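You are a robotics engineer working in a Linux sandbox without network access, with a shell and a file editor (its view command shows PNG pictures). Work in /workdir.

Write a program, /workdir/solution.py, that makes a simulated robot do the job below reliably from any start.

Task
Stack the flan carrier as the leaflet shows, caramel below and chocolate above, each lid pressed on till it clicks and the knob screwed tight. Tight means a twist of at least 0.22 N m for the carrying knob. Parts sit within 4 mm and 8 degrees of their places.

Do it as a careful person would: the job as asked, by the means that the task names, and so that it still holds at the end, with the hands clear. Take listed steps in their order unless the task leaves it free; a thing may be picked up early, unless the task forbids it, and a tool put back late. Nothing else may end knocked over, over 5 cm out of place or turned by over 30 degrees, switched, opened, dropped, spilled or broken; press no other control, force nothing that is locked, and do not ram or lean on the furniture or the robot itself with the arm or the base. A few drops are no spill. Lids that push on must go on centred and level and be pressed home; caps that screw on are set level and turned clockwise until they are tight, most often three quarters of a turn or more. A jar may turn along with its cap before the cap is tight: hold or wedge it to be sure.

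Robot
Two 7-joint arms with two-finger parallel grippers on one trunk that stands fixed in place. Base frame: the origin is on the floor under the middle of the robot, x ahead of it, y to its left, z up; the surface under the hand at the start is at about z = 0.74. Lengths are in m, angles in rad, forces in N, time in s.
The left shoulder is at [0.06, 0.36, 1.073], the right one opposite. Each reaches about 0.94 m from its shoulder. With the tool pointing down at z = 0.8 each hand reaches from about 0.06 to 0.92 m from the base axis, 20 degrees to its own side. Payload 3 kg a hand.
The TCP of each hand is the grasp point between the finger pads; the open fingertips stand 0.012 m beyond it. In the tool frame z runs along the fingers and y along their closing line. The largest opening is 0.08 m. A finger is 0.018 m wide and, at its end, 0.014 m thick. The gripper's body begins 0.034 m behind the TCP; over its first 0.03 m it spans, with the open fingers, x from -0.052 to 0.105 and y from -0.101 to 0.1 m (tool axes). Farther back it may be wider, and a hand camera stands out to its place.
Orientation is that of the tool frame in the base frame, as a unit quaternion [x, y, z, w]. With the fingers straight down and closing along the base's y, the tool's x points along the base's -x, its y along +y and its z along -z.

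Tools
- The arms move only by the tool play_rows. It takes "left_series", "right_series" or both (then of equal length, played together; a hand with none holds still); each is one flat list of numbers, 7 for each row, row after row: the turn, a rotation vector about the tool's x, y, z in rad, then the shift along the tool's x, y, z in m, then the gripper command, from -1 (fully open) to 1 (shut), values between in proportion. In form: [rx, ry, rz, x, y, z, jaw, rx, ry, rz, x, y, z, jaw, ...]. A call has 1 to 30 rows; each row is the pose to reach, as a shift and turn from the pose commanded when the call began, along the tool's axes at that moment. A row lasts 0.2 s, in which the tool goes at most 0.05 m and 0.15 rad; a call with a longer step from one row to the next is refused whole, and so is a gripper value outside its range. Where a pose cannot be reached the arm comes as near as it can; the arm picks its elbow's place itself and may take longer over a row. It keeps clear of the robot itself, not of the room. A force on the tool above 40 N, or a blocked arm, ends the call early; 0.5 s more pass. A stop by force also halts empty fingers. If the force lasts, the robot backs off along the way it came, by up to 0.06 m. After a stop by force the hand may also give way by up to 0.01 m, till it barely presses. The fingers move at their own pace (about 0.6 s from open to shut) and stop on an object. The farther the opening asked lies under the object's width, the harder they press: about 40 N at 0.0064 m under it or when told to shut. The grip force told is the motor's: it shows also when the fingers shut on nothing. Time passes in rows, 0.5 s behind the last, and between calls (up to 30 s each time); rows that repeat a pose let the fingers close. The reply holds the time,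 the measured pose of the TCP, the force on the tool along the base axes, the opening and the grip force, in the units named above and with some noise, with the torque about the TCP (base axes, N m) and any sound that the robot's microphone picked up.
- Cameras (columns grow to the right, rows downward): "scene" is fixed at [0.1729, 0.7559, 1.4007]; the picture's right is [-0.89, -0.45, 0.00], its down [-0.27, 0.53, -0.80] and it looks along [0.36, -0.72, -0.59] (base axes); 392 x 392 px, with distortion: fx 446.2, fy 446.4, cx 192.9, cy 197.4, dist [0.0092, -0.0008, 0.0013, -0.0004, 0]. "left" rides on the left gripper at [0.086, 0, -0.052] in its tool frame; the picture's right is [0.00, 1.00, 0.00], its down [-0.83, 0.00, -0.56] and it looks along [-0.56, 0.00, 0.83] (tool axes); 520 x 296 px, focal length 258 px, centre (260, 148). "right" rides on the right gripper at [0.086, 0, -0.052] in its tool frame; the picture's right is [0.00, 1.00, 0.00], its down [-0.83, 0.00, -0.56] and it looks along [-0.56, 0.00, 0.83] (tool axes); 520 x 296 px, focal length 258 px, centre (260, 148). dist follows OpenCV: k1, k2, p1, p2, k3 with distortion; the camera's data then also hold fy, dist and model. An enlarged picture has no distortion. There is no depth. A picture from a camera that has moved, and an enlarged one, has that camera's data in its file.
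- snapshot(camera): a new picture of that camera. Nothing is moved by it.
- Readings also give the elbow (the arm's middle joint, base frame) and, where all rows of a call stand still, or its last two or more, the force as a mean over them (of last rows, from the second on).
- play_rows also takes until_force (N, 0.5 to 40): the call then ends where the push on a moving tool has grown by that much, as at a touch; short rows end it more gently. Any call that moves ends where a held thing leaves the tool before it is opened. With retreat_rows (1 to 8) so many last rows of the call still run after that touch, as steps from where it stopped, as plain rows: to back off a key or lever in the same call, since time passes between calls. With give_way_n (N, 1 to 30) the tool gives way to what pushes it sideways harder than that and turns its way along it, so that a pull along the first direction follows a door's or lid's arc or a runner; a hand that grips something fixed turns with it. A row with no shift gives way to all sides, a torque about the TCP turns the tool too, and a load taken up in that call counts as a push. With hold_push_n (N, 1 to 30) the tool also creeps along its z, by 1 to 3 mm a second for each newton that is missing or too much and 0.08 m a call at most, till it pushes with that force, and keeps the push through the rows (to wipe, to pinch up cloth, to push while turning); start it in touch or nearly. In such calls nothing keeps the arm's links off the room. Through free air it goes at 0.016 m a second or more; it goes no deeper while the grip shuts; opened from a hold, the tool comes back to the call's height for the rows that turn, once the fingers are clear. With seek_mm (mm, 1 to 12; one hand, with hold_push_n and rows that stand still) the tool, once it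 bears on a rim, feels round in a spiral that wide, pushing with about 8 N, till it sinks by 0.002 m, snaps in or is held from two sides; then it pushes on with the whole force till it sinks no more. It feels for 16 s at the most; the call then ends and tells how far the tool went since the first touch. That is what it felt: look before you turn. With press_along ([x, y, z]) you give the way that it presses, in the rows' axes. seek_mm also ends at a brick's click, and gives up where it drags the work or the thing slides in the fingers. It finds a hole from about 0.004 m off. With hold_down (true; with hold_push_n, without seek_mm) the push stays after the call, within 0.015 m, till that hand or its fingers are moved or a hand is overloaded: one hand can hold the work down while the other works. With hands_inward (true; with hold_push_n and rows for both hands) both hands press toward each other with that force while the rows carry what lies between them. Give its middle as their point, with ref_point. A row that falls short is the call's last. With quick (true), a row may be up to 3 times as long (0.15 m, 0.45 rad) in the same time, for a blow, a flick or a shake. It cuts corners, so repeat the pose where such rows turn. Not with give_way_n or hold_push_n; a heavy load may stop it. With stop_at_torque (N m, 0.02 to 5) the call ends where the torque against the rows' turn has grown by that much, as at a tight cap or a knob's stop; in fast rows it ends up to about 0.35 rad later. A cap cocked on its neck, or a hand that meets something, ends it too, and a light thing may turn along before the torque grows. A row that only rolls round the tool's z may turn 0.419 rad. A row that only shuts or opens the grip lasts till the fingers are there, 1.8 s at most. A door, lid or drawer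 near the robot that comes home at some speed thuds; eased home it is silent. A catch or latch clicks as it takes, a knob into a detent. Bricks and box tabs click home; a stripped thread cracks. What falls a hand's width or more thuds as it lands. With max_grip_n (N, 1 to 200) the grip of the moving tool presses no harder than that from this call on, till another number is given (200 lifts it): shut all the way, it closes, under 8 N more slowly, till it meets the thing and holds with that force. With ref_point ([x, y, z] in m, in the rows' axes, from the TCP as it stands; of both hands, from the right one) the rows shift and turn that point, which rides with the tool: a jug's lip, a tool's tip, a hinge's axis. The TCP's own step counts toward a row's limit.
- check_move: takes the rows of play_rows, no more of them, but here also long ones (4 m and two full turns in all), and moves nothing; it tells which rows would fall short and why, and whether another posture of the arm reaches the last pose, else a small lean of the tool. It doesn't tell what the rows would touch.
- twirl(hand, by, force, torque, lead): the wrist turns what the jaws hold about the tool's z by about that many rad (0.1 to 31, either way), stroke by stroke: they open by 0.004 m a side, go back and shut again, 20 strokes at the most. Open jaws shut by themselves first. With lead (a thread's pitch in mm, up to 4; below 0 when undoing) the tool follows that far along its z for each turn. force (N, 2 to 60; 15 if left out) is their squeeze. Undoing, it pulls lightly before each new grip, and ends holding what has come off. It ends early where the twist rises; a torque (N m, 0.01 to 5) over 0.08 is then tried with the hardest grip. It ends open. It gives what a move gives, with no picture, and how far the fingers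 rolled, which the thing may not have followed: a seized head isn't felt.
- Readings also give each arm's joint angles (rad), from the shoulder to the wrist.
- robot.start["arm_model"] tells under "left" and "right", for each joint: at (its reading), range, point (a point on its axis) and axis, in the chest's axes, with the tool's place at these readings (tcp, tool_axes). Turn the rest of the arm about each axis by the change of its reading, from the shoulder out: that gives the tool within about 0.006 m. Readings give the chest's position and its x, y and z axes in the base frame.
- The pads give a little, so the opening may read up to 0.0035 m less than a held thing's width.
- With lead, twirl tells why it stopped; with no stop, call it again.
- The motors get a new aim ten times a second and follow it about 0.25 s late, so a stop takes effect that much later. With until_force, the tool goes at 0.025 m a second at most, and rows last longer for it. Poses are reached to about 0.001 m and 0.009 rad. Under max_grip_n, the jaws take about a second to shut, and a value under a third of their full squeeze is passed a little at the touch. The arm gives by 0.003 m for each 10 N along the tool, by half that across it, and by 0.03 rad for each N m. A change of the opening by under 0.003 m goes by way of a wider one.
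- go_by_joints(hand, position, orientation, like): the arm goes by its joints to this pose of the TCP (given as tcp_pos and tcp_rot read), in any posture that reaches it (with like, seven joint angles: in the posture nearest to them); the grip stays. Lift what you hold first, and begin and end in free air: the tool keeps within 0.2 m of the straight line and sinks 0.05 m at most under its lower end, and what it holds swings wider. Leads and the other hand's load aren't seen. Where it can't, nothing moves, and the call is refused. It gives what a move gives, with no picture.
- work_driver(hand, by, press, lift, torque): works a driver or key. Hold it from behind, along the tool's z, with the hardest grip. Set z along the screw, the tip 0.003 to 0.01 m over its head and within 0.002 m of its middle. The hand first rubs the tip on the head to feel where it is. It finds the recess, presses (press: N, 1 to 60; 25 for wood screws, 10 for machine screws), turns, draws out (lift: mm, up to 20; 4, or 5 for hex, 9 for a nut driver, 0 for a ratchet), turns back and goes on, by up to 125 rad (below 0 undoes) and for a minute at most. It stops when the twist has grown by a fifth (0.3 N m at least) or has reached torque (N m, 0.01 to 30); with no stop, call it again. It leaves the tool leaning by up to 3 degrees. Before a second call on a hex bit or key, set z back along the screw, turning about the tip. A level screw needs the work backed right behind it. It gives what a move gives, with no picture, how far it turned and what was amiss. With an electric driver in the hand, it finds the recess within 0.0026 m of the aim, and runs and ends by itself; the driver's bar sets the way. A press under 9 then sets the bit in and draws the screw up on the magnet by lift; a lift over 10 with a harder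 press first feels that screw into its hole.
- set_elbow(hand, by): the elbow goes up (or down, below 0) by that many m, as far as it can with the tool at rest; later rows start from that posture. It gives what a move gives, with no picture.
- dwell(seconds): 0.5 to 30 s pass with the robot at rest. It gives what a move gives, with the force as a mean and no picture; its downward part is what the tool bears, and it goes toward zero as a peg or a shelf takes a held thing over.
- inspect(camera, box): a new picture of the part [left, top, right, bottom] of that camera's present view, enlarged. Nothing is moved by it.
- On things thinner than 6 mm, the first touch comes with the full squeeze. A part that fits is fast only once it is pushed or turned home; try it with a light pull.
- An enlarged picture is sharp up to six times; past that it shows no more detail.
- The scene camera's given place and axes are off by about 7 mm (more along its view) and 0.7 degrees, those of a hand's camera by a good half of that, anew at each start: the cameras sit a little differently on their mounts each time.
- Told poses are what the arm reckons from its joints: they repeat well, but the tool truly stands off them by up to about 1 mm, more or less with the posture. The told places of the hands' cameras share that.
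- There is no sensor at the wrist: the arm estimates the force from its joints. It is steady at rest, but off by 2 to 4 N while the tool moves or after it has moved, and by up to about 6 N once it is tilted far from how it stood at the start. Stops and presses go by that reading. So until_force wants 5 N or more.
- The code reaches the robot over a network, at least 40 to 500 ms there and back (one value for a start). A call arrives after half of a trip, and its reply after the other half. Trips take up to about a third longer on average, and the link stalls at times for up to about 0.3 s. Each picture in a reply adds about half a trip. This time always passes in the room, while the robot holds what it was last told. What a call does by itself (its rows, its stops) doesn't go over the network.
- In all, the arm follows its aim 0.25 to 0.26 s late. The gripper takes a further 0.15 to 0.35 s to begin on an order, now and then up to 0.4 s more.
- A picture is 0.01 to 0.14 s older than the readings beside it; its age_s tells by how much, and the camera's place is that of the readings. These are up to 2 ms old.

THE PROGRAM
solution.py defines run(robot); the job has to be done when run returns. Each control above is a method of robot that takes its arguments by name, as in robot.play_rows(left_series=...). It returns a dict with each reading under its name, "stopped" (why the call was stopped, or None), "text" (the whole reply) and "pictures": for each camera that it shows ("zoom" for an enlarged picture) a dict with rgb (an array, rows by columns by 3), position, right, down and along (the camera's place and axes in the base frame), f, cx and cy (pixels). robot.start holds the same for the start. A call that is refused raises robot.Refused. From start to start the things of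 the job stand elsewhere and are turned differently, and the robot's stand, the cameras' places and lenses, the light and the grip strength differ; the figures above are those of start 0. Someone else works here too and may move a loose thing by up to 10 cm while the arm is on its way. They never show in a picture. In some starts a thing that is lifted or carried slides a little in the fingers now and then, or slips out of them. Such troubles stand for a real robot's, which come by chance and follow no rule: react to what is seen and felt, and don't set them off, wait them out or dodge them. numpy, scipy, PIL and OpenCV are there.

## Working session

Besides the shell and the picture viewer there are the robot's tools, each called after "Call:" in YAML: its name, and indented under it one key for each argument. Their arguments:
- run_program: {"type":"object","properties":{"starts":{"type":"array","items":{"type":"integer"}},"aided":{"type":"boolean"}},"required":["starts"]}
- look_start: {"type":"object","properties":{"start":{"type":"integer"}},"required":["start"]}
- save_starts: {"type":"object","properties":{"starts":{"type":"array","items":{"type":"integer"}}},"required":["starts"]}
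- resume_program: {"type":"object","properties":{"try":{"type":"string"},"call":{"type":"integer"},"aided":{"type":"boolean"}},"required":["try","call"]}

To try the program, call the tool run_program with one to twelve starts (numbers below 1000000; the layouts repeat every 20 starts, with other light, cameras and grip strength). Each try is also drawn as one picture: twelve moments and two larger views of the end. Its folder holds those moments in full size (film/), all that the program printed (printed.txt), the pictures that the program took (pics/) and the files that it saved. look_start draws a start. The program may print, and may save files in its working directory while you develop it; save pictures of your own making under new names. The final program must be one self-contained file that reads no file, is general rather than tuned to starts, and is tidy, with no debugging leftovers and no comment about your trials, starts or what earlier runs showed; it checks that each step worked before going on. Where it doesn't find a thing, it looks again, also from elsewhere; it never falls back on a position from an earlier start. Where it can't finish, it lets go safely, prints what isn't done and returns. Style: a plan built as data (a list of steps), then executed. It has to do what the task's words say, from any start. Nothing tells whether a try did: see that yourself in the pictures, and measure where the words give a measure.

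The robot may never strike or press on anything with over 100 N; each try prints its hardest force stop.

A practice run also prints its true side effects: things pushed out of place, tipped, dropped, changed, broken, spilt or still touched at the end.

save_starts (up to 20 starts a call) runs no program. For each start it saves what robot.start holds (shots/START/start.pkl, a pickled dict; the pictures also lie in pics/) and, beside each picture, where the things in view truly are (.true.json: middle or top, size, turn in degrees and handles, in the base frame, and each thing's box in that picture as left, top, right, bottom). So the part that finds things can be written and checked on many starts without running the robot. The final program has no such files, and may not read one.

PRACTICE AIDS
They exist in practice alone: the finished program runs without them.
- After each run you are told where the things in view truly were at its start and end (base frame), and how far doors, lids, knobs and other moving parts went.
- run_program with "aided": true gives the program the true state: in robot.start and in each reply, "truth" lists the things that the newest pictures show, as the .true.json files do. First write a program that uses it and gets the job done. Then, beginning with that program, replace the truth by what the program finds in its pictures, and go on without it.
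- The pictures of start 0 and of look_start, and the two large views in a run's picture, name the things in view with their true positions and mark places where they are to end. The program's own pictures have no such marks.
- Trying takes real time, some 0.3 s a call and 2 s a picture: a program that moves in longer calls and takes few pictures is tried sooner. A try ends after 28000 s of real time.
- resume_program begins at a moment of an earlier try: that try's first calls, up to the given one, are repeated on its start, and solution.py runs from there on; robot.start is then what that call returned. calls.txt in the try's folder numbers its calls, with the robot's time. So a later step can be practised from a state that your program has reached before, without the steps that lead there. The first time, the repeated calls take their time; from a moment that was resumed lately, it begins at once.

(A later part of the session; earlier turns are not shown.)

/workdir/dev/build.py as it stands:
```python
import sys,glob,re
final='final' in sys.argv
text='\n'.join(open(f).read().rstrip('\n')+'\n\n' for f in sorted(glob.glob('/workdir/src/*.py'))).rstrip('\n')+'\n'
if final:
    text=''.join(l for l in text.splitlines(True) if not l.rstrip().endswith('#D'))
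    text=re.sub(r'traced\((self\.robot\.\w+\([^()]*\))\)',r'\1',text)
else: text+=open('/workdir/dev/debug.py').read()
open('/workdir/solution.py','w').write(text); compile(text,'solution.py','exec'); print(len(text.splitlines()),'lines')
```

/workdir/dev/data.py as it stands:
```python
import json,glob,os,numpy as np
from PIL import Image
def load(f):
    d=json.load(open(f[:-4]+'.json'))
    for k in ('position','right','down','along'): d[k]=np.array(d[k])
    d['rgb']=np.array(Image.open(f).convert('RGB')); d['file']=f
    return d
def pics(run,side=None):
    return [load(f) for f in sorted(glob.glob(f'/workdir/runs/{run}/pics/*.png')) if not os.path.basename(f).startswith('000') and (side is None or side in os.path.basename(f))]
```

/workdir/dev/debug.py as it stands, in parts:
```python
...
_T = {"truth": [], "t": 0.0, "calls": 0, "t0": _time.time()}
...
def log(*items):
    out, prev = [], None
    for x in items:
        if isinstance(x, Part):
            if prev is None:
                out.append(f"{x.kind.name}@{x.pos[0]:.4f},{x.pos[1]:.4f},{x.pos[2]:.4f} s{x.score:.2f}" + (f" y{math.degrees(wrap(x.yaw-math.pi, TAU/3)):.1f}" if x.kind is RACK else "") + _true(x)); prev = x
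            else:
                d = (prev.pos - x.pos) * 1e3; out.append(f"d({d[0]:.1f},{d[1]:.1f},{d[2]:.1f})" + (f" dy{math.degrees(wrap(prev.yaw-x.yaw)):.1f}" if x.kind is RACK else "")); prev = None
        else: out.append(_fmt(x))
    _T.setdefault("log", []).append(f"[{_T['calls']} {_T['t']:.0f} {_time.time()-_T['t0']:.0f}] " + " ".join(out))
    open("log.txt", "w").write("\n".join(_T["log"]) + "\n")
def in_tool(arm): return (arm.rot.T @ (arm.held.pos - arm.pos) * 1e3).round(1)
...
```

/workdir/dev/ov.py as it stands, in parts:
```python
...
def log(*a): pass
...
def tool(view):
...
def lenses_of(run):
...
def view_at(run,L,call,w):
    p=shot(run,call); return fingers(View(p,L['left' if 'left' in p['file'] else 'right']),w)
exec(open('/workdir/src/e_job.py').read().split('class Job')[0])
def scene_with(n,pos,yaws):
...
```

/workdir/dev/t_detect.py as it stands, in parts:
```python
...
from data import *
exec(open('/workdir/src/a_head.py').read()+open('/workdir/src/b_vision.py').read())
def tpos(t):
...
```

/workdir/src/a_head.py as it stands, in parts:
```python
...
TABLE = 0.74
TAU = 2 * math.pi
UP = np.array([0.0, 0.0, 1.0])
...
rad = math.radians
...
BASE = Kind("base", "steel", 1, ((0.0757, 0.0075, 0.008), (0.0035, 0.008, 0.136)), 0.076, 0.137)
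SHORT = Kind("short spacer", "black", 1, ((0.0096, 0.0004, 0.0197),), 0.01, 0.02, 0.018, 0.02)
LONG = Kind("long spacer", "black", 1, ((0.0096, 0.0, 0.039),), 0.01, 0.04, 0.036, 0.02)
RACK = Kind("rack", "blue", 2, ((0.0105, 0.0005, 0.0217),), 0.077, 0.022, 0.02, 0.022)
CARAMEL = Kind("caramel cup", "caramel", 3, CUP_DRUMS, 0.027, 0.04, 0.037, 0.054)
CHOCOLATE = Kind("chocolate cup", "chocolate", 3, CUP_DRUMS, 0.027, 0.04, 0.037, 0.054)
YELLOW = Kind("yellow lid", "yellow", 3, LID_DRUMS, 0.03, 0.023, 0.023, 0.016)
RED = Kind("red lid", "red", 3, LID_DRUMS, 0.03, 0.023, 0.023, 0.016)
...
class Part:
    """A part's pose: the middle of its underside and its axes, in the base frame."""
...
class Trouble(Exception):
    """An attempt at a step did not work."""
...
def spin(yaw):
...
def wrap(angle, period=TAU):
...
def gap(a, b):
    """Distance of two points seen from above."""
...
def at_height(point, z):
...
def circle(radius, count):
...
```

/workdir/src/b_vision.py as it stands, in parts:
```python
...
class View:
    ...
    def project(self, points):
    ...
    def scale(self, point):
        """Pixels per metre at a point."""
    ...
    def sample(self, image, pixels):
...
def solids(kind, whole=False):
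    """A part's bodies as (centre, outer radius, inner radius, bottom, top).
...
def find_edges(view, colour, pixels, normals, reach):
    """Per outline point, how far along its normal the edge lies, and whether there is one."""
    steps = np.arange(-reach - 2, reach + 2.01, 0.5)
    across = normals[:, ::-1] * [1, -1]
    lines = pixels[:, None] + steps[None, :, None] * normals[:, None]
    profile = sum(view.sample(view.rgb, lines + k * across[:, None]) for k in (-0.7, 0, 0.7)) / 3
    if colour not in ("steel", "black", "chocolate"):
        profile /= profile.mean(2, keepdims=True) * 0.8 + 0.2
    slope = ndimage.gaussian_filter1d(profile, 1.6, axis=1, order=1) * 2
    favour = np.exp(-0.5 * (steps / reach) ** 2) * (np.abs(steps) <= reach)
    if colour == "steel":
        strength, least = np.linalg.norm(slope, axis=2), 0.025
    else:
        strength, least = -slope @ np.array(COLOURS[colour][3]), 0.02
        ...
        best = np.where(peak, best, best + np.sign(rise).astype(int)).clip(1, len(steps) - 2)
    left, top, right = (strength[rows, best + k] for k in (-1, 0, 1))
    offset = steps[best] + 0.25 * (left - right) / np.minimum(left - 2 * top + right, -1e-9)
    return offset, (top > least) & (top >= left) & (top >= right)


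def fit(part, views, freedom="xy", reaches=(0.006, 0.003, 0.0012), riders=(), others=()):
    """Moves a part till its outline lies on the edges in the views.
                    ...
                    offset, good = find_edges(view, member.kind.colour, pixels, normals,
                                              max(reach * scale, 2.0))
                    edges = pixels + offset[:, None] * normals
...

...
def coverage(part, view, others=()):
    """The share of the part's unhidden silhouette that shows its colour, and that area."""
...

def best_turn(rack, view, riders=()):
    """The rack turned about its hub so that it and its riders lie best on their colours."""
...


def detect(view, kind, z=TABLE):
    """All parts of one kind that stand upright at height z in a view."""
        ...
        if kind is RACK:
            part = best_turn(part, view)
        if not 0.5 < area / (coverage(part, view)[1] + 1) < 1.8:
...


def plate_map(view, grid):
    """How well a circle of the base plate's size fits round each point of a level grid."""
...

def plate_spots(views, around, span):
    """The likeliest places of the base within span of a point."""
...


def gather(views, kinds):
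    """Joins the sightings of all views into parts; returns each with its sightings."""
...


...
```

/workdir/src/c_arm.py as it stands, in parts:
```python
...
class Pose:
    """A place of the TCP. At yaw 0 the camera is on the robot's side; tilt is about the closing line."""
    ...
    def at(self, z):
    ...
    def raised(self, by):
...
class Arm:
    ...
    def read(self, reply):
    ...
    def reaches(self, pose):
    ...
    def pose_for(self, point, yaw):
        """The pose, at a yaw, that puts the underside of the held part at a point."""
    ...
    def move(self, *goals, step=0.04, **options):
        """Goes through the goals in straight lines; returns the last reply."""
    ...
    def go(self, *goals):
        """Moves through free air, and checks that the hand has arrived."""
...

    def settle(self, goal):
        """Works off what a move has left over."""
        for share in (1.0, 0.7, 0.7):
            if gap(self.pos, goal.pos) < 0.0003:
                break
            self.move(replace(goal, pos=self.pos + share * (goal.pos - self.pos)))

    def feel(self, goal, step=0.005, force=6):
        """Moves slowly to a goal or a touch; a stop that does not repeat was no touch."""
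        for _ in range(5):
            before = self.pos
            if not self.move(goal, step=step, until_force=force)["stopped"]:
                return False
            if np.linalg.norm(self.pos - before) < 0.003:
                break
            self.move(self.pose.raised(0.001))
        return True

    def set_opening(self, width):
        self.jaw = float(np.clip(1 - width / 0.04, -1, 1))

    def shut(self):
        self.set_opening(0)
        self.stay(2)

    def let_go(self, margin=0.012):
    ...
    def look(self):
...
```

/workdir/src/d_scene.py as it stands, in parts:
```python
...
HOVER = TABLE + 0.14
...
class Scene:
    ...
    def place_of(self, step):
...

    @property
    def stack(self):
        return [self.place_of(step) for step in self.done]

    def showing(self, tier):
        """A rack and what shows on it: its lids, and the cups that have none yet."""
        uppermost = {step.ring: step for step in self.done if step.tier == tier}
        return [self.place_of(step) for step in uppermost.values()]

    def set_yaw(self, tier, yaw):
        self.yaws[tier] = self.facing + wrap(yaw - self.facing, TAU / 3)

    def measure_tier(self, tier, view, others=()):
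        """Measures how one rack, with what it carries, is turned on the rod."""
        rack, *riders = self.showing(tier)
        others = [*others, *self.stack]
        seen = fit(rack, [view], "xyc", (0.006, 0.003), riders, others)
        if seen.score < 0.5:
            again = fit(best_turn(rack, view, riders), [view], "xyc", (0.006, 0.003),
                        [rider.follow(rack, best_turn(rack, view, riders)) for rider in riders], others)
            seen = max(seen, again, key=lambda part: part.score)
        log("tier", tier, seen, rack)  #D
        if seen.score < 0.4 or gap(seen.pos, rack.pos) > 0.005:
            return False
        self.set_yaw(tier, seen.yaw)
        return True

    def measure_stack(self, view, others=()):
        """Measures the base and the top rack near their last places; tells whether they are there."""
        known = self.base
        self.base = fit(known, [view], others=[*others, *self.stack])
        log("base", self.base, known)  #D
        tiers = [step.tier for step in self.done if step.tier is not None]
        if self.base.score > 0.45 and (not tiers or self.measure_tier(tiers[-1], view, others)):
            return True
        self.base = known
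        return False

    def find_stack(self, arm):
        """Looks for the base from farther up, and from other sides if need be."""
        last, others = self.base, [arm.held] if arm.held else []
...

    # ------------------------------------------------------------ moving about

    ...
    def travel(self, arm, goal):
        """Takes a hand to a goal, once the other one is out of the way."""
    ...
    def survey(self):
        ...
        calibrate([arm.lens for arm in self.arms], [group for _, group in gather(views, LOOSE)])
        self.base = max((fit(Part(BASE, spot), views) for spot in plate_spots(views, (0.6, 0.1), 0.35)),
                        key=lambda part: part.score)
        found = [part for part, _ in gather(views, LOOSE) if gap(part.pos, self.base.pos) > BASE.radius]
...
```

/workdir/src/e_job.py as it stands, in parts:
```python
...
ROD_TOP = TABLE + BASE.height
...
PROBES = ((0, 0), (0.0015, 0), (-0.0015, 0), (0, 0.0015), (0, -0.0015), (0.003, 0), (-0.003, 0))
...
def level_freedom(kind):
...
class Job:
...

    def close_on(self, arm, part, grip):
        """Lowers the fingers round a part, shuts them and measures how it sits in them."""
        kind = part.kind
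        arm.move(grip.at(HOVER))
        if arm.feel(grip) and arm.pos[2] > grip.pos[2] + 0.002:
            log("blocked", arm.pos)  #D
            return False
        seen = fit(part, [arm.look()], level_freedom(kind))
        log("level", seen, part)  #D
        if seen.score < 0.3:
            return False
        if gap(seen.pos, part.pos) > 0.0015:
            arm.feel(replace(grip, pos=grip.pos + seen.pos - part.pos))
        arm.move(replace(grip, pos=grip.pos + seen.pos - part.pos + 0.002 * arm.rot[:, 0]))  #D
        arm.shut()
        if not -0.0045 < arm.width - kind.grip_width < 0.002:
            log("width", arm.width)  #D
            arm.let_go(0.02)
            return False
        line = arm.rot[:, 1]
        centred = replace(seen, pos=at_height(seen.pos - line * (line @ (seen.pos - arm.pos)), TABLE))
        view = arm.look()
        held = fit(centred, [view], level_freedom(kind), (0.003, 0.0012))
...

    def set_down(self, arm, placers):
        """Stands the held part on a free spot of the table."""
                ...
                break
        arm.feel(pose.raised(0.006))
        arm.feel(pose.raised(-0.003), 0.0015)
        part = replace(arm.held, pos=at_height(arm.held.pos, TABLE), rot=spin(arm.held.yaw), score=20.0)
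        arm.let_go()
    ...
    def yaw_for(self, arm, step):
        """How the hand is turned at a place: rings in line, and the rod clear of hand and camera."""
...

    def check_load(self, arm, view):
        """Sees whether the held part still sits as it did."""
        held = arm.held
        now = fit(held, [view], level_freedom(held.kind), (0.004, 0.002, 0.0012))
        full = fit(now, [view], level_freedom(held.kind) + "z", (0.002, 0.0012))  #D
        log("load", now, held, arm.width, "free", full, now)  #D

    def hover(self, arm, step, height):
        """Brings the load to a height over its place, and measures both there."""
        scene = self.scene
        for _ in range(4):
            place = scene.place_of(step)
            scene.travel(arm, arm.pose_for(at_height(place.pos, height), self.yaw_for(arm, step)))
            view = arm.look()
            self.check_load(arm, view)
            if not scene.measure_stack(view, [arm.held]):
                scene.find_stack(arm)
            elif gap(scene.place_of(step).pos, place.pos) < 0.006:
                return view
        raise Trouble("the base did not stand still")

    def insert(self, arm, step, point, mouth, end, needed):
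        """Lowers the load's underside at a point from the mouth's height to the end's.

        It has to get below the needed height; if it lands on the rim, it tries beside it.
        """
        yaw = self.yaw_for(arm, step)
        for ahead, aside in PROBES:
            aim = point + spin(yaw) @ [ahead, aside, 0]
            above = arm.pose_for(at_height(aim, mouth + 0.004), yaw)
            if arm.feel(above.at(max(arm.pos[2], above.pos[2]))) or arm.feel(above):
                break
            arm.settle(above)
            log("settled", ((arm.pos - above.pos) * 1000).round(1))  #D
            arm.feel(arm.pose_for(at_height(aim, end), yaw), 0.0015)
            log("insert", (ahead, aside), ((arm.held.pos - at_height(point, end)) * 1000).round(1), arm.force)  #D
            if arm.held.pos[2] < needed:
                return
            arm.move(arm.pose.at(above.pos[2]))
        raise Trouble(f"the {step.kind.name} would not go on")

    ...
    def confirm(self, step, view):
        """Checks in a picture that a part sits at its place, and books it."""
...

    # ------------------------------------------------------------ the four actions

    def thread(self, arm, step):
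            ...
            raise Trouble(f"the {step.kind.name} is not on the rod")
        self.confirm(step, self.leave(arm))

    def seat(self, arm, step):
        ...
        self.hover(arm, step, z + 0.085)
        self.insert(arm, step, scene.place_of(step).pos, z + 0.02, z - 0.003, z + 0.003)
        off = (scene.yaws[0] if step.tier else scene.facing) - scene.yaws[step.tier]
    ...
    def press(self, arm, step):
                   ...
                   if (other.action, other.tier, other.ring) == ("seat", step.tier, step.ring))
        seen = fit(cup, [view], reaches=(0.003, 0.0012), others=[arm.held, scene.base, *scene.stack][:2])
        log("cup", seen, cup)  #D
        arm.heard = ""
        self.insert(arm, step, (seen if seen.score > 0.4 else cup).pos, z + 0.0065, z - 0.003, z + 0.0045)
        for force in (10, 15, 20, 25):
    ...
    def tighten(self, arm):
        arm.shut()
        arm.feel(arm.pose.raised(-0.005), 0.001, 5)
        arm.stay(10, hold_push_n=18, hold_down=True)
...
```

```bash
cd /workdir && cat > dev/t_ov3.py <<'EOF'
import sys; sys.path.insert(0,'/workdir/dev')
from ov import *
run='017_start0'; L=lenses_of(run)
C=((52,0,SHORT,.019,(.590,.079)),(84,1,RACK,.0216,(.590,.08)),(106,2,CARAMEL,.053,(.590,.08)),(128,3,CARAMEL,.053,(.590,.08)),(150,4,CARAMEL,.053,(.590,.08)),(173,5,YELLOW,.0147,(.591,.08)),(195,6,YELLOW,.0147,(.592,.08)),(218,7,YELLOW,.0147,(.592,.08)),(220,7,YELLOW,.0147,(.592,.08)),(248,8,LONG,.019,(.592,.08)),(259,8,LONG,.019,(.592,.08)),(286,9,RACK,.0216,(.592,.08)),(294,9,RACK,.0216,(.592,.08)),(308,10,CHOCOLATE,.053,(.592,.08)),(347,12,CHOCOLATE,.053,(.592,.08)),(368,13,RED,.0147,(.5915,.079)),(387,14,RED,.0147,(.5915,.079)),(389,14,RED,.0147,(.5915,.079)),(393,14,RED,.0147,(.5915,.079)))
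def cases():
    for call,n,kind,w,pos in C:
        v=view_at(run,L,call,w); s=scene_with(n,pos,(2,0)); p,R=tool(v); yield call,v,s,Part(kind,p-kind.grip_height*UP,spin(math.pi))
if __name__=='__main__':
  out=[]
  for call,v,s,h in cases():
    b=fit(s.base,[v],others=[h,*s.stack]); bad=[0]
    for d in ((0.014,0),(0,0.02),(-0.03,0.03),(0.06,0),(-0.015,0),(0,-0.04)):
        s2=scene_with(len(s.done),s.base.pos[:2]+d,(0,0)); f=fit(s2.base,[v],others=[h,*s2.stack])
        if gap(f.pos,b.pos)>0.003: bad.append(f.score)
    out.append(f"{b.score:.2f}/{max(bad):.2f}({(b.pos[0]-s.base.pos[0])*1e3:.1f},{(b.pos[1]-s.base.pos[1])*1e3:.1f})")
  print(' '.join(out))
EOF
python dev/t_ov3.py
python - <<'EOF'
b=open('/workdir/src/b_vision.py').read()
b=b.replace('''    profile = sum(view.sample(view.rgb, lines + k * across[:, None]) for k in (-0.7, 0, 0.7)) / 3
''','''    left, middle, right = (view.sample(view.rgb, lines + k * across[:, None]) for k in (-1, 0, 1))
    profile = (left + middle + right) / 3
''')
b=b.replace('''        strength, least = np.linalg.norm(slope, axis=2), 0.025
''','''        crossing = ndimage.gaussian_filter1d(left - right, 1.6, axis=1)
        strength = np.linalg.norm(slope, axis=2) - np.linalg.norm(crossing, axis=2)
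        least = 0.015
''')
b=b.replace("max(reach * scale, 2.0))","max(reach * scale, 3.0))")
b=b.replace('''    left, top, right = (strength[rows, best + k] for k in (-1, 0, 1))
    offset = steps[best] + 0.25 * (left - right) / np.minimum(left - 2 * top + right, -1e-9)
    return offset, (top > least) & (top >= left) & (top >= right)''','''    inner, top, outer = (strength[rows, best + k] for k in (-1, 0, 1))
    offset = steps[best] + 0.25 * (inner - outer) / np.minimum(inner - 2 * top + outer, -1e-9)
    return offset, (top > least) & (top >= inner) & (top >= outer)''')
open('/workdir/src/b_vision.py','w').write(b)
EOF
python dev/t_ov3.py
```

```text
0.87/0.38(0.5,-0.2) 0.82/0.36(-0.2,0.2) 0.86/0.41(-0.2,0.3) 0.70/0.53(-0.7,0.3) 0.69/0.49(-0.6,0.2) 0.84/0.55(-0.9,-1.1) 0.71/0.60(0.3,-0.7) 0.70/0.50(2.6,0.9) 0.86/0.63(-0.1,0.4) 0.81/0.40(0.9,-1.6) 0.69/0.36(0.1,-1.6) 0.70/0.33(0.2,-1.7) 0.84/0.41(-0.6,-1.1) 0.80/0.52(-1.6,-0.9) 0.85/0.49(-0.0,-1.7) 0.75/0.45(-0.0,-1.3) 0.70/0.48(0.3,-0.9) 0.74/0.60(0.3,-0.5) 0.79/0.53(0.1,-0.8)
0.87/0.33(0.5,-0.2) 0.72/0.23(-0.2,0.2) 0.71/0.35(-0.3,0.3) 0.66/0.48(-0.7,0.3) 0.65/0.40(-0.5,0.2) 0.73/0.55(-0.9,-1.1) 0.65/0.49(0.6,-0.5) 0.62/0.57(-0.5,0.4) 0.74/0.53(-0.5,0.4) 0.75/0.22(1.0,-1.6) 0.60/0.28(0.1,-1.7) 0.63/0.27(0.7,-1.8) 0.84/0.39(-0.7,-1.1) 0.61/0.45(-1.7,-0.6) 0.75/0.29(-0.0,-1.8) 0.64/0.45(0.0,-1.2) 0.66/0.29(0.2,-0.9) 0.53/0.47(0.1,-0.6) 0.67/0.38(-0.0,-0.8)
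```

```bash
cd /workdir && python - <<'EOF'
b=open('src/b_vision.py').read()
s=b.index('def best_turn('); e=b.index('def detect(')
b=b[:s]+'''def peaks(votes):
    """The indices of the few highest summits of a map."""
    summits = votes == ndimage.maximum_filter(votes, 7)
    return [tuple(index) for index in np.argwhere(summits)[np.argsort(-votes[summits])[:4]]]


def level_grid(centre, span, cell):
    steps = np.arange(-span, span + cell / 2, cell)
    x, y = np.meshgrid(steps, steps)
    return centre + np.stack([x, y, 0 * x], -1)


def rack_matches(rack, view, riders=(), span=0.0):
    """Poses within span of a rack in which it and its riders lie best on their colours."""
    grid = level_grid(rack.pos, span, 0.005)
    turns = [spin(rad(angle)) for angle in range(-60, 60, 4)]
    votes = np.zeros((len(turns), *grid.shape[:2]))
    for part in (rack, *riders):
        marks = np.concatenate([centre + circle(outer - 0.0025, 16) + high * UP
                                for centre, outer, _, _, high in solids(part.kind)])
        marks = part.pos - rack.pos + marks @ part.rot.T
        mask = cv2.GaussianBlur(view.mask(part.kind.colour), (0, 0), 0.003 * view.scale(part.pos))
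        for vote, rot in zip(votes, turns):
            pixels = view.project(grid.reshape(-1, 1, 3) + marks @ rot.T)
            vote += view.sample(mask, pixels).sum(1).reshape(vote.shape)
    return [Part(RACK, grid[index], turns[votes.argmax(0)[index]] @ rack.rot)
            for index in peaks(votes.max(0))]


'''+b[e:]
b=b.replace("part = best_turn(part, view)","part = rack_matches(part, view)[0]")
s=b.index('def plate_spots('); e=b.index('def gather(')
b=b[:s]+'''def plate_matches(views, around, span):
    """The likeliest places of the bare base within span of a point."""
    grid = level_grid(at_height(around, TABLE + 0.008), span + BASE.radius, 0.0025)
    votes = sum(np.maximum(plate_map(view, grid), 0) ** 2 for view in views)
    return [Part(BASE, at_height(grid[index], TABLE)) for index in peaks(ndimage.gaussian_filter(votes, 1))]


'''+b[e:]
open('src/b_vision.py','w').write(b)

d=open('src/d_scene.py').read()
s=d.index('    def measure_tier('); e=d.index('    # ------------------------------------------------------------ moving about')
d=d[:s]+'''    @property
    def top_tier(self):
        return max((step.tier for step in self.done if step.tier is not None), default=None)

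    def measure_tier(self, tier, view, others=()):
        """Measures how one rack, with what it carries, is turned on the rod."""
        rack, *riders = self.showing(tier)
        seen = fit(rack, [view], "xyc", (0.007, 0.004, 0.003), riders, [*others, *self.stack])
        log("tier", tier, seen, rack)  #D
        if seen.score < 0.45 or gap(seen.pos, rack.pos) > 0.005:
            return False
        self.set_yaw(tier, seen.yaw)
        return True

    def measure_stack(self, view, others=()):
        """Measures the base and the top rack near their last places; tells whether they are there."""
        known, tier = self.base, self.top_tier
        self.base = fit(known, [view], others=[*others, *self.stack])
        log("base", self.base, known)  #D
        if self.base.score > 0.5 if tier is None else (
                self.base.score > 0.35 and self.measure_tier(tier, view, others)):
            return True
        self.base = known
        return False

    def seek_stack(self, view, others=()):
        """Searches a view for the base, which may have been moved or turned."""
        known, yaws, tier = self.base, self.yaws, self.top_tier
        if tier is None:
            guesses = [(base, 0.0) for base in plate_matches([view], known.pos, 0.15)]
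        else:
            rack, *riders = self.showing(tier)
            guesses = [(Part(BASE, at_height(match.pos, TABLE)), match.yaw - rack.yaw)
                       for match in rack_matches(rack, view, riders, 0.15)]
        for self.base, turned in [(known, 0.0), *guesses]:
            self.yaws = [self.facing + wrap(yaw + turned - self.facing, TAU / 3) for yaw in yaws]
            if self.measure_stack(view, others):
                return True
        self.base, self.yaws = known, yaws
        return False

    def find_stack(self, arm):
        """Looks for the base from farther up, and from other sides if need be."""
        for back, side in ((0.0, 0.0), (0.06, 0.1), (0.06, -0.1), (-0.06, 0.0)):
            pose = Pose(at_height(self.base.pos, 1.08) + [-back, side, 0])
            if arm.reaches(pose):
                self.travel(arm, pose)
                if self.seek_stack(arm.look(), [arm.held] if arm.held else []):
                    return
        raise Trouble("the base was not found")

'''+d[e:]
d=d.replace('''max((fit(Part(BASE, spot), views) for spot in plate_spots(views, (0.6, 0.1), 0.35)),
                        key=lambda part: part.score)''','''max((fit(base, views) for base in plate_matches(views, (0.6, 0.1), 0.35)),
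                        key=lambda base: base.score)''')
open('src/d_scene.py','w').write(d)
EOF
cat > dev/t_ov4.py <<'EOF'
import sys; sys.path.insert(0,'/workdir/dev')
import ov
from t_ov3 import *
import time
LOG=[]
ov.log=lambda *a: LOG.append(a)
for call,v,s,h in cases():
    LOG.clear(); ok=s.measure_stack(v,[h]); true=s.base.pos; 
    line=f"{call} {ok} "+(f"tier {LOG[-1][2].score:.2f} off {gap(LOG[-1][2].pos,LOG[-1][3].pos)*1e3:.1f} yaw {np.degrees(np.array(s.yaws)-math.pi).round(1)}" if LOG[-1][0]=='tier' else '')
    t=time.time()
    for d,y in (((0.014,0),0),((-0.05,0.06),20),((0.02,-0.09),-35)):
        s2=scene_with(len(s.done),true[:2]+d,(y,y)); ok=s2.seek_stack(v,[h]); line+=f" | {ok} {gap(s2.base.pos,true)*1e3:.1f} {math.degrees(s2.yaws[s2.top_tier or 0]-math.pi):.0f}"
    print(line,round(time.time()-t,1))
EOF
python dev/t_ov4.py
```

```text
52 True  | True 0.0 0 | True 0.0 20 | True 0.0 -35 0.1
84 True  | True 0.1 0 | True 0.0 20 | True 0.0 -35 0.1
106 True tier 0.99 off 0.5 yaw [-0.6  0. ] | True 0.0 -1 | False 78.1 20 | True 0.0 -1 1.3
128 True tier 0.88 off 2.0 yaw [0.9 0. ] | True 0.0 1 | True 0.0 1 | True 0.0 1 1.7
150 True tier 0.91 off 1.1 yaw [1.1 0. ] | True 4.7 1 | True 0.1 1 | True 0.1 1 1.9
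173 True tier 0.87 off 0.4 yaw [1. 0.] | True 0.0 1 | True 0.0 1 | True 0.0 1 2.0
195 True tier 0.87 off 0.9 yaw [-0.3  0. ] | True 0.0 -0 | True 0.0 -0 | True 0.0 -0 2.0
218 True tier 0.90 off 0.7 yaw [3. 0.] | True 3.3 3 | True 0.9 3 | True 0.6 3 2.7
220 True tier 0.64 off 0.5 yaw [3.6 0. ] | True 2.2 4 | True 0.1 4 | True 0.1 4 2.8
248 True tier 0.71 off 1.6 yaw [1.8 0. ] | True 0.1 2 | True 0.1 2 | True 0.1 2 3.1
259 True tier 0.83 off 0.9 yaw [1.6 0. ] | True 1.1 2 | True 0.3 2 | True 0.3 2 2.4
286 True tier 0.79 off 1.6 yaw [1.1 0. ] | True 0.0 1 | True 0.2 1 | True 0.1 1 1.9
294 True tier 0.85 off 1.3 yaw [1.3 0. ] | True 0.0 1 | True 0.0 2 | True 0.0 2 1.9
308 True tier 0.98 off 1.5 yaw [2.  1.2] | False 14.0 0 | False 78.1 20 | False 92.2 -35 0.9
347 True tier 0.89 off 1.2 yaw [2. 1.] | True 0.0 1 | True 0.0 1 | True 0.0 1 1.3
368 True tier 0.81 off 1.3 yaw [ 2.  -0.1] | True 0.1 -0 | True 0.0 -0 | True 0.1 -0 1.5
387 True tier 0.87 off 1.5 yaw [ 2. -1.] | True 0.0 -1 | True 0.1 -1 | True 0.1 -1 1.7
389 True tier 0.70 off 1.5 yaw [ 2.  -0.8] | True 0.1 -1 | True 0.1 -1 | True 0.1 -1 1.7
393 True tier 0.70 off 1.5 yaw [ 2.  -1.1] | False 14.0 0 | True 0.2 -1 | False 92.2 -35 1.6
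```

```bash
cd /workdir && python - <<'EOF'
d=open('src/d_scene.py').read()
s=d.index('    def measure_tier('); e=d.index('    def seek_stack(')
d=d[:s]+'''    def fit_tier(self, tier, view, others=()):
        """One rack, with what it carries, as a view shows it."""
        rack, *riders = self.showing(tier)
        seen = fit(rack, [view], "xyc", (0.008, 0.005, 0.003), riders, [*others, *self.stack])
        log("tier", tier, seen, rack)  #D
        return seen

    def measure_stack(self, view, others=()):
        """Measures the base and the top rack near their last places; tells whether they are there."""
        tier, others = self.top_tier, [*others, *self.stack]
        guesses = [self.base]
        if tier is not None:
            rack = self.fit_tier(tier, view, others)
            if rack.score < 0.5:
                return False
            guesses.append(Part(BASE, at_height(rack.pos, TABLE)))
        base = max((fit(guess, [view], others=others) for guess in guesses), key=lambda base: base.score)
        log("base", base, self.base)  #D
        if base.score < 0.5 if tier is None else base.score < 0.3 or gap(base.pos, rack.pos) > 0.004:
            return False
        self.base = base
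        if tier is not None:
            self.set_yaw(tier, rack.yaw)
        return True

'''+d[e:]
open('src/d_scene.py','w').write(d)

c=open('src/c_arm.py').read()
s=c.index('    def settle('); e=c.index('    def set_opening(')
c=c[:s]+'''    def settle(self, goal):
        """Works off what a move has left over."""
        for share in (0.9, 0.7, 0.7):
            if gap(self.pos, goal.pos) < 0.0004:
                break
            self.move(replace(goal, pos=self.pos + share * (goal.pos - self.pos)), step=0.003)

    def feel(self, *goals, step=0.005, expected=0.0):
        """Moves slowly through the goals, or to a touch; tells whether it touched.

        A stop farther than expected from the end counts as a touch only if it repeats.
        """
        for _ in range(5):
            before = self.pos
            if not self.move(*goals, step=step, until_force=6)["stopped"]:
                return False
            goals = goals[-1:]
            if (np.linalg.norm(self.pos - before) < 0.003
                    or np.linalg.norm(self.pos - goals[0].pos) < expected):
                break
            self.move(self.pose.raised(0.001))
        return True

'''+c[e:]
open('src/c_arm.py','w').write(c)

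e=open('src/e_job.py').read()
s=e.index('    def close_on('); t=e.index('    def set_down(')
e=e[:s]+'''    def close_on(self, arm, part, grip):
        """Lowers the fingers round a part, shuts them and measures how it sits in them."""
        kind = part.kind
        if arm.feel(grip.at(HOVER - 0.01), grip) and arm.pos[2] > grip.pos[2] + 0.002:
            log("blocked", arm.pos)  #D
            return False
        seen = fit(part, [arm.look()], level_freedom(kind))
        log("level", seen, part)  #D
        if seen.score < 0.3:
            return False
        arm.settle(replace(grip, pos=grip.pos + seen.pos - part.pos))
        arm.shut()
        if not -0.0045 < arm.width - kind.grip_width < 0.002:
            log("width", arm.width)  #D
            arm.let_go(0.02)
            return False
        held = fit(seen, [arm.look()], level_freedom(kind), (0.003, 0.0012))
        arm.held, arm.lean = held if held.score > 0.3 else seen, grip.tilt
        log("held", held, seen, in_tool(arm), arm.width)  #D
        return True

'''+e[t:]
e=e.replace('''        arm.feel(pose.raised(0.006))
        arm.feel(pose.raised(-0.003), 0.0015)
''','''        if not arm.feel(pose.raised(0.008), expected=0.006):
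            arm.feel(pose.raised(-0.003), step=0.0015, expected=0.012)
''')
s=e.index('    def check_load('); t=e.index('    # ------------------------------------------------------------ the four actions')
e=e[:s]+'''    def check_load(self, arm, view):
        """Measures the held part again; tells whether it still sits as it was gripped."""
        held = arm.held
        now = fit(held, [view], level_freedom(held.kind), (0.005, 0.002, 0.0012))
        full = fit(now, [view], level_freedom(held.kind) + "z", (0.002, 0.0012))  #D
        log("load", now, held, arm.width, "free", full, now)  #D
        if now.score < 0.5 * held.score or gap(now.pos, held.pos) > 0.0022:
            return False
        arm.held = now
        return True

    def hover(self, arm, step, height):
        """Brings the load to a height over its place, and measures both there."""
        scene = self.scene
        for _ in range(4):
            place = scene.place_of(step)
            scene.travel(arm, arm.pose_for(at_height(place.pos, height), self.yaw_for(arm, step)))
            view = arm.look()
            if not self.check_load(arm, view):
                self.set_down(arm, [arm])
                raise Trouble(f"the {step.kind.name} slid in the fingers")
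            if not scene.measure_stack(view, [arm.held]):
                scene.find_stack(arm)
            elif gap(scene.place_of(step).pos, place.pos) < 0.006:
                return view
        raise Trouble("the base could not be measured")

    def insert(self, arm, step, point, mouth, end, needed):
        """Lowers the load's underside at a point from the mouth's height to the end's.

        It has to get below the needed height; if it lands on the rim, it tries beside it.
        """
        yaw = self.yaw_for(arm, step)
        for ahead, aside in PROBES:
            aim = point + spin(yaw) @ [ahead, aside, 0]
            above = arm.pose_for(at_height(aim, mouth + 0.005), yaw)
            if arm.feel(above):
                break
            arm.settle(above)
            log("settled", ((arm.pos - above.pos) * 1000).round(1))  #D
            arm.feel(above.raised(end - mouth - 0.005), step=0.002, expected=min(needed - end, 0.006))
            log("insert", (ahead, aside), ((arm.held.pos - at_height(point, end)) * 1000).round(1), arm.force)  #D
            if arm.held.pos[2] < needed:
                return
            arm.move(arm.pose.at(above.pos[2]))
        raise Trouble(f"the {step.kind.name} would not go on")

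    def sits(self, step, view):
        """Whether a view shows a part at its place."""
        scene = self.scene
        place, others = scene.place_of(step), [scene.base, *scene.stack]
        if step.kind is RACK:
            place = fit(replace(place, rot=spin(scene.yaws[0])), [view], "c", (0.014, 0.007, 0.003),
                        others=others)
        freedom = "xy" if step.ring is not None else "zc" if step.kind is RACK else "z"
        seen = fit(place, [view], freedom, (0.005, 0.003), others=others)
        shown = coverage(seen, view, others)[0]
        log("confirm", seen, place, f"cover {shown:.2f}")  #D
        if seen.score < 0.35 or shown < 0.55 or np.linalg.norm(seen.pos - place.pos) > 0.006:
            return False
        if step.kind is RACK:
            scene.set_yaw(step.tier, seen.yaw)
        return True

    def leave(self, arm, step):
        """Lets go, rises clear of the stack, and books the part once it is seen at its place."""
        arm.let_go()
        above = arm.pose.at(max(ROD_TOP + 0.06, arm.pos[2] + 0.03))
        for yaw in (0, 50, -50):
            arm.go(above, replace(above, yaw=above.yaw + rad(yaw)))
            if self.sits(step, arm.look()):
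                self.scene.done.append(step)
                return
        raise Trouble(f"the {step.kind.name} is not at its place")

'''+e[t:]
e=e.replace("self.confirm(step, self.leave(arm))","self.leave(arm, step)")
e=e.replace("arm.feel(arm.pose.raised(-0.005), 0.001, 5)","arm.feel(arm.pose.raised(-0.005), step=0.001, expected=0.006)")
e=e.replace("z + 0.02, z - 0.003, z + 0.003)","z + 0.02, z - 0.005, z + 0.005)")
e=e.replace('''others=[arm.held, scene.base, *scene.stack][:2])
        log("cup", seen, cup)  #D''','''others=[arm.held, scene.base, *scene.stack])
        log("cup", seen, cup, "free", fit(seen, [view], "xyz", (0.002, 0.0012), others=[arm.held, scene.base, *scene.stack]), seen)  #D''')
e=e.replace("z + 0.0065, z - 0.003, z + 0.0045)","z + 0.008, z - 0.005, z + 0.0045)")
open('src/e_job.py','w').write(e)
g=open('dev/debug.py').read()
g=g.replace('''    _T.setdefault("log", [])''','''    out = [o.replace(",0.7400", "") for o in out]
    _T.setdefault("log", [])''')
open('dev/debug.py','w').write(g)
EOF
sed -i 's/s.measure_stack(v,\[h\]); true=s.base.pos; /s.measure_stack(v,[h]); true=s.base.pos; LOG.pop()/; s/if LOG\[-1\]\[0\]/if LOG and LOG[-1][0]/' dev/t_ov4.py; python dev/t_ov4.py | cut -d' ' -f1,2,9- | tail -17; python dev/build.py
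```

```text
106 True  0. ] | True 0.0 -1 | False 78.1 20 | True 0.0 -1 0.9
128 True 0. ] | True 0.0 1 | True 0.0 1 | True 0.0 1 1.1
150 True 0. ] | True 0.1 1 | True 0.0 1 | True 0.0 1 1.3
173 True 0.] | True 0.0 1 | True 0.0 1 | True 0.0 1 1.5
195 True  0. ] | True 0.0 -0 | True 0.0 -0 | True 0.0 -0 1.7
218 True 0.] | True 3.1 3 | True 0.6 3 | True 0.6 3 1.9
220 True 0. ] | True 0.0 4 | True 0.1 4 | True 0.1 4 1.8
248 True 0. ] | True 0.1 2 | True 0.1 2 | True 0.1 2 2.1
259 True 0. ] | True 1.1 2 | True 0.3 2 | True 0.3 2 2.0
286 True 0. ] | True 0.5 -0 | True 0.2 1 | True 0.1 1 2.3
294 True 0. ] | True 0.0 1 | True 0.0 2 | True 0.0 2 2.0
308 True  1.2] | True 0.0 1 | False 78.1 20 | False 92.2 -35 1.1
347 True  1.1] | True 0.1 1 | True 0.0 1 | True 0.0 1 1.4
368 True 2.  -0.1] | True 0.1 -0 | True 0.1 -0 | True 0.1 -0 1.6
387 True 2.  -1.1] | True 0.1 -1 | True 0.1 -1 | True 0.1 -1 1.8
389 True 2.  -0.8] | True 0.0 -1 | True 0.0 -1 | True 0.0 -1 1.8
393 True 2.  -1.2] | True 0.1 -1 | True 0.1 -1 | False 92.2 -35 1.9
1377 lines
```

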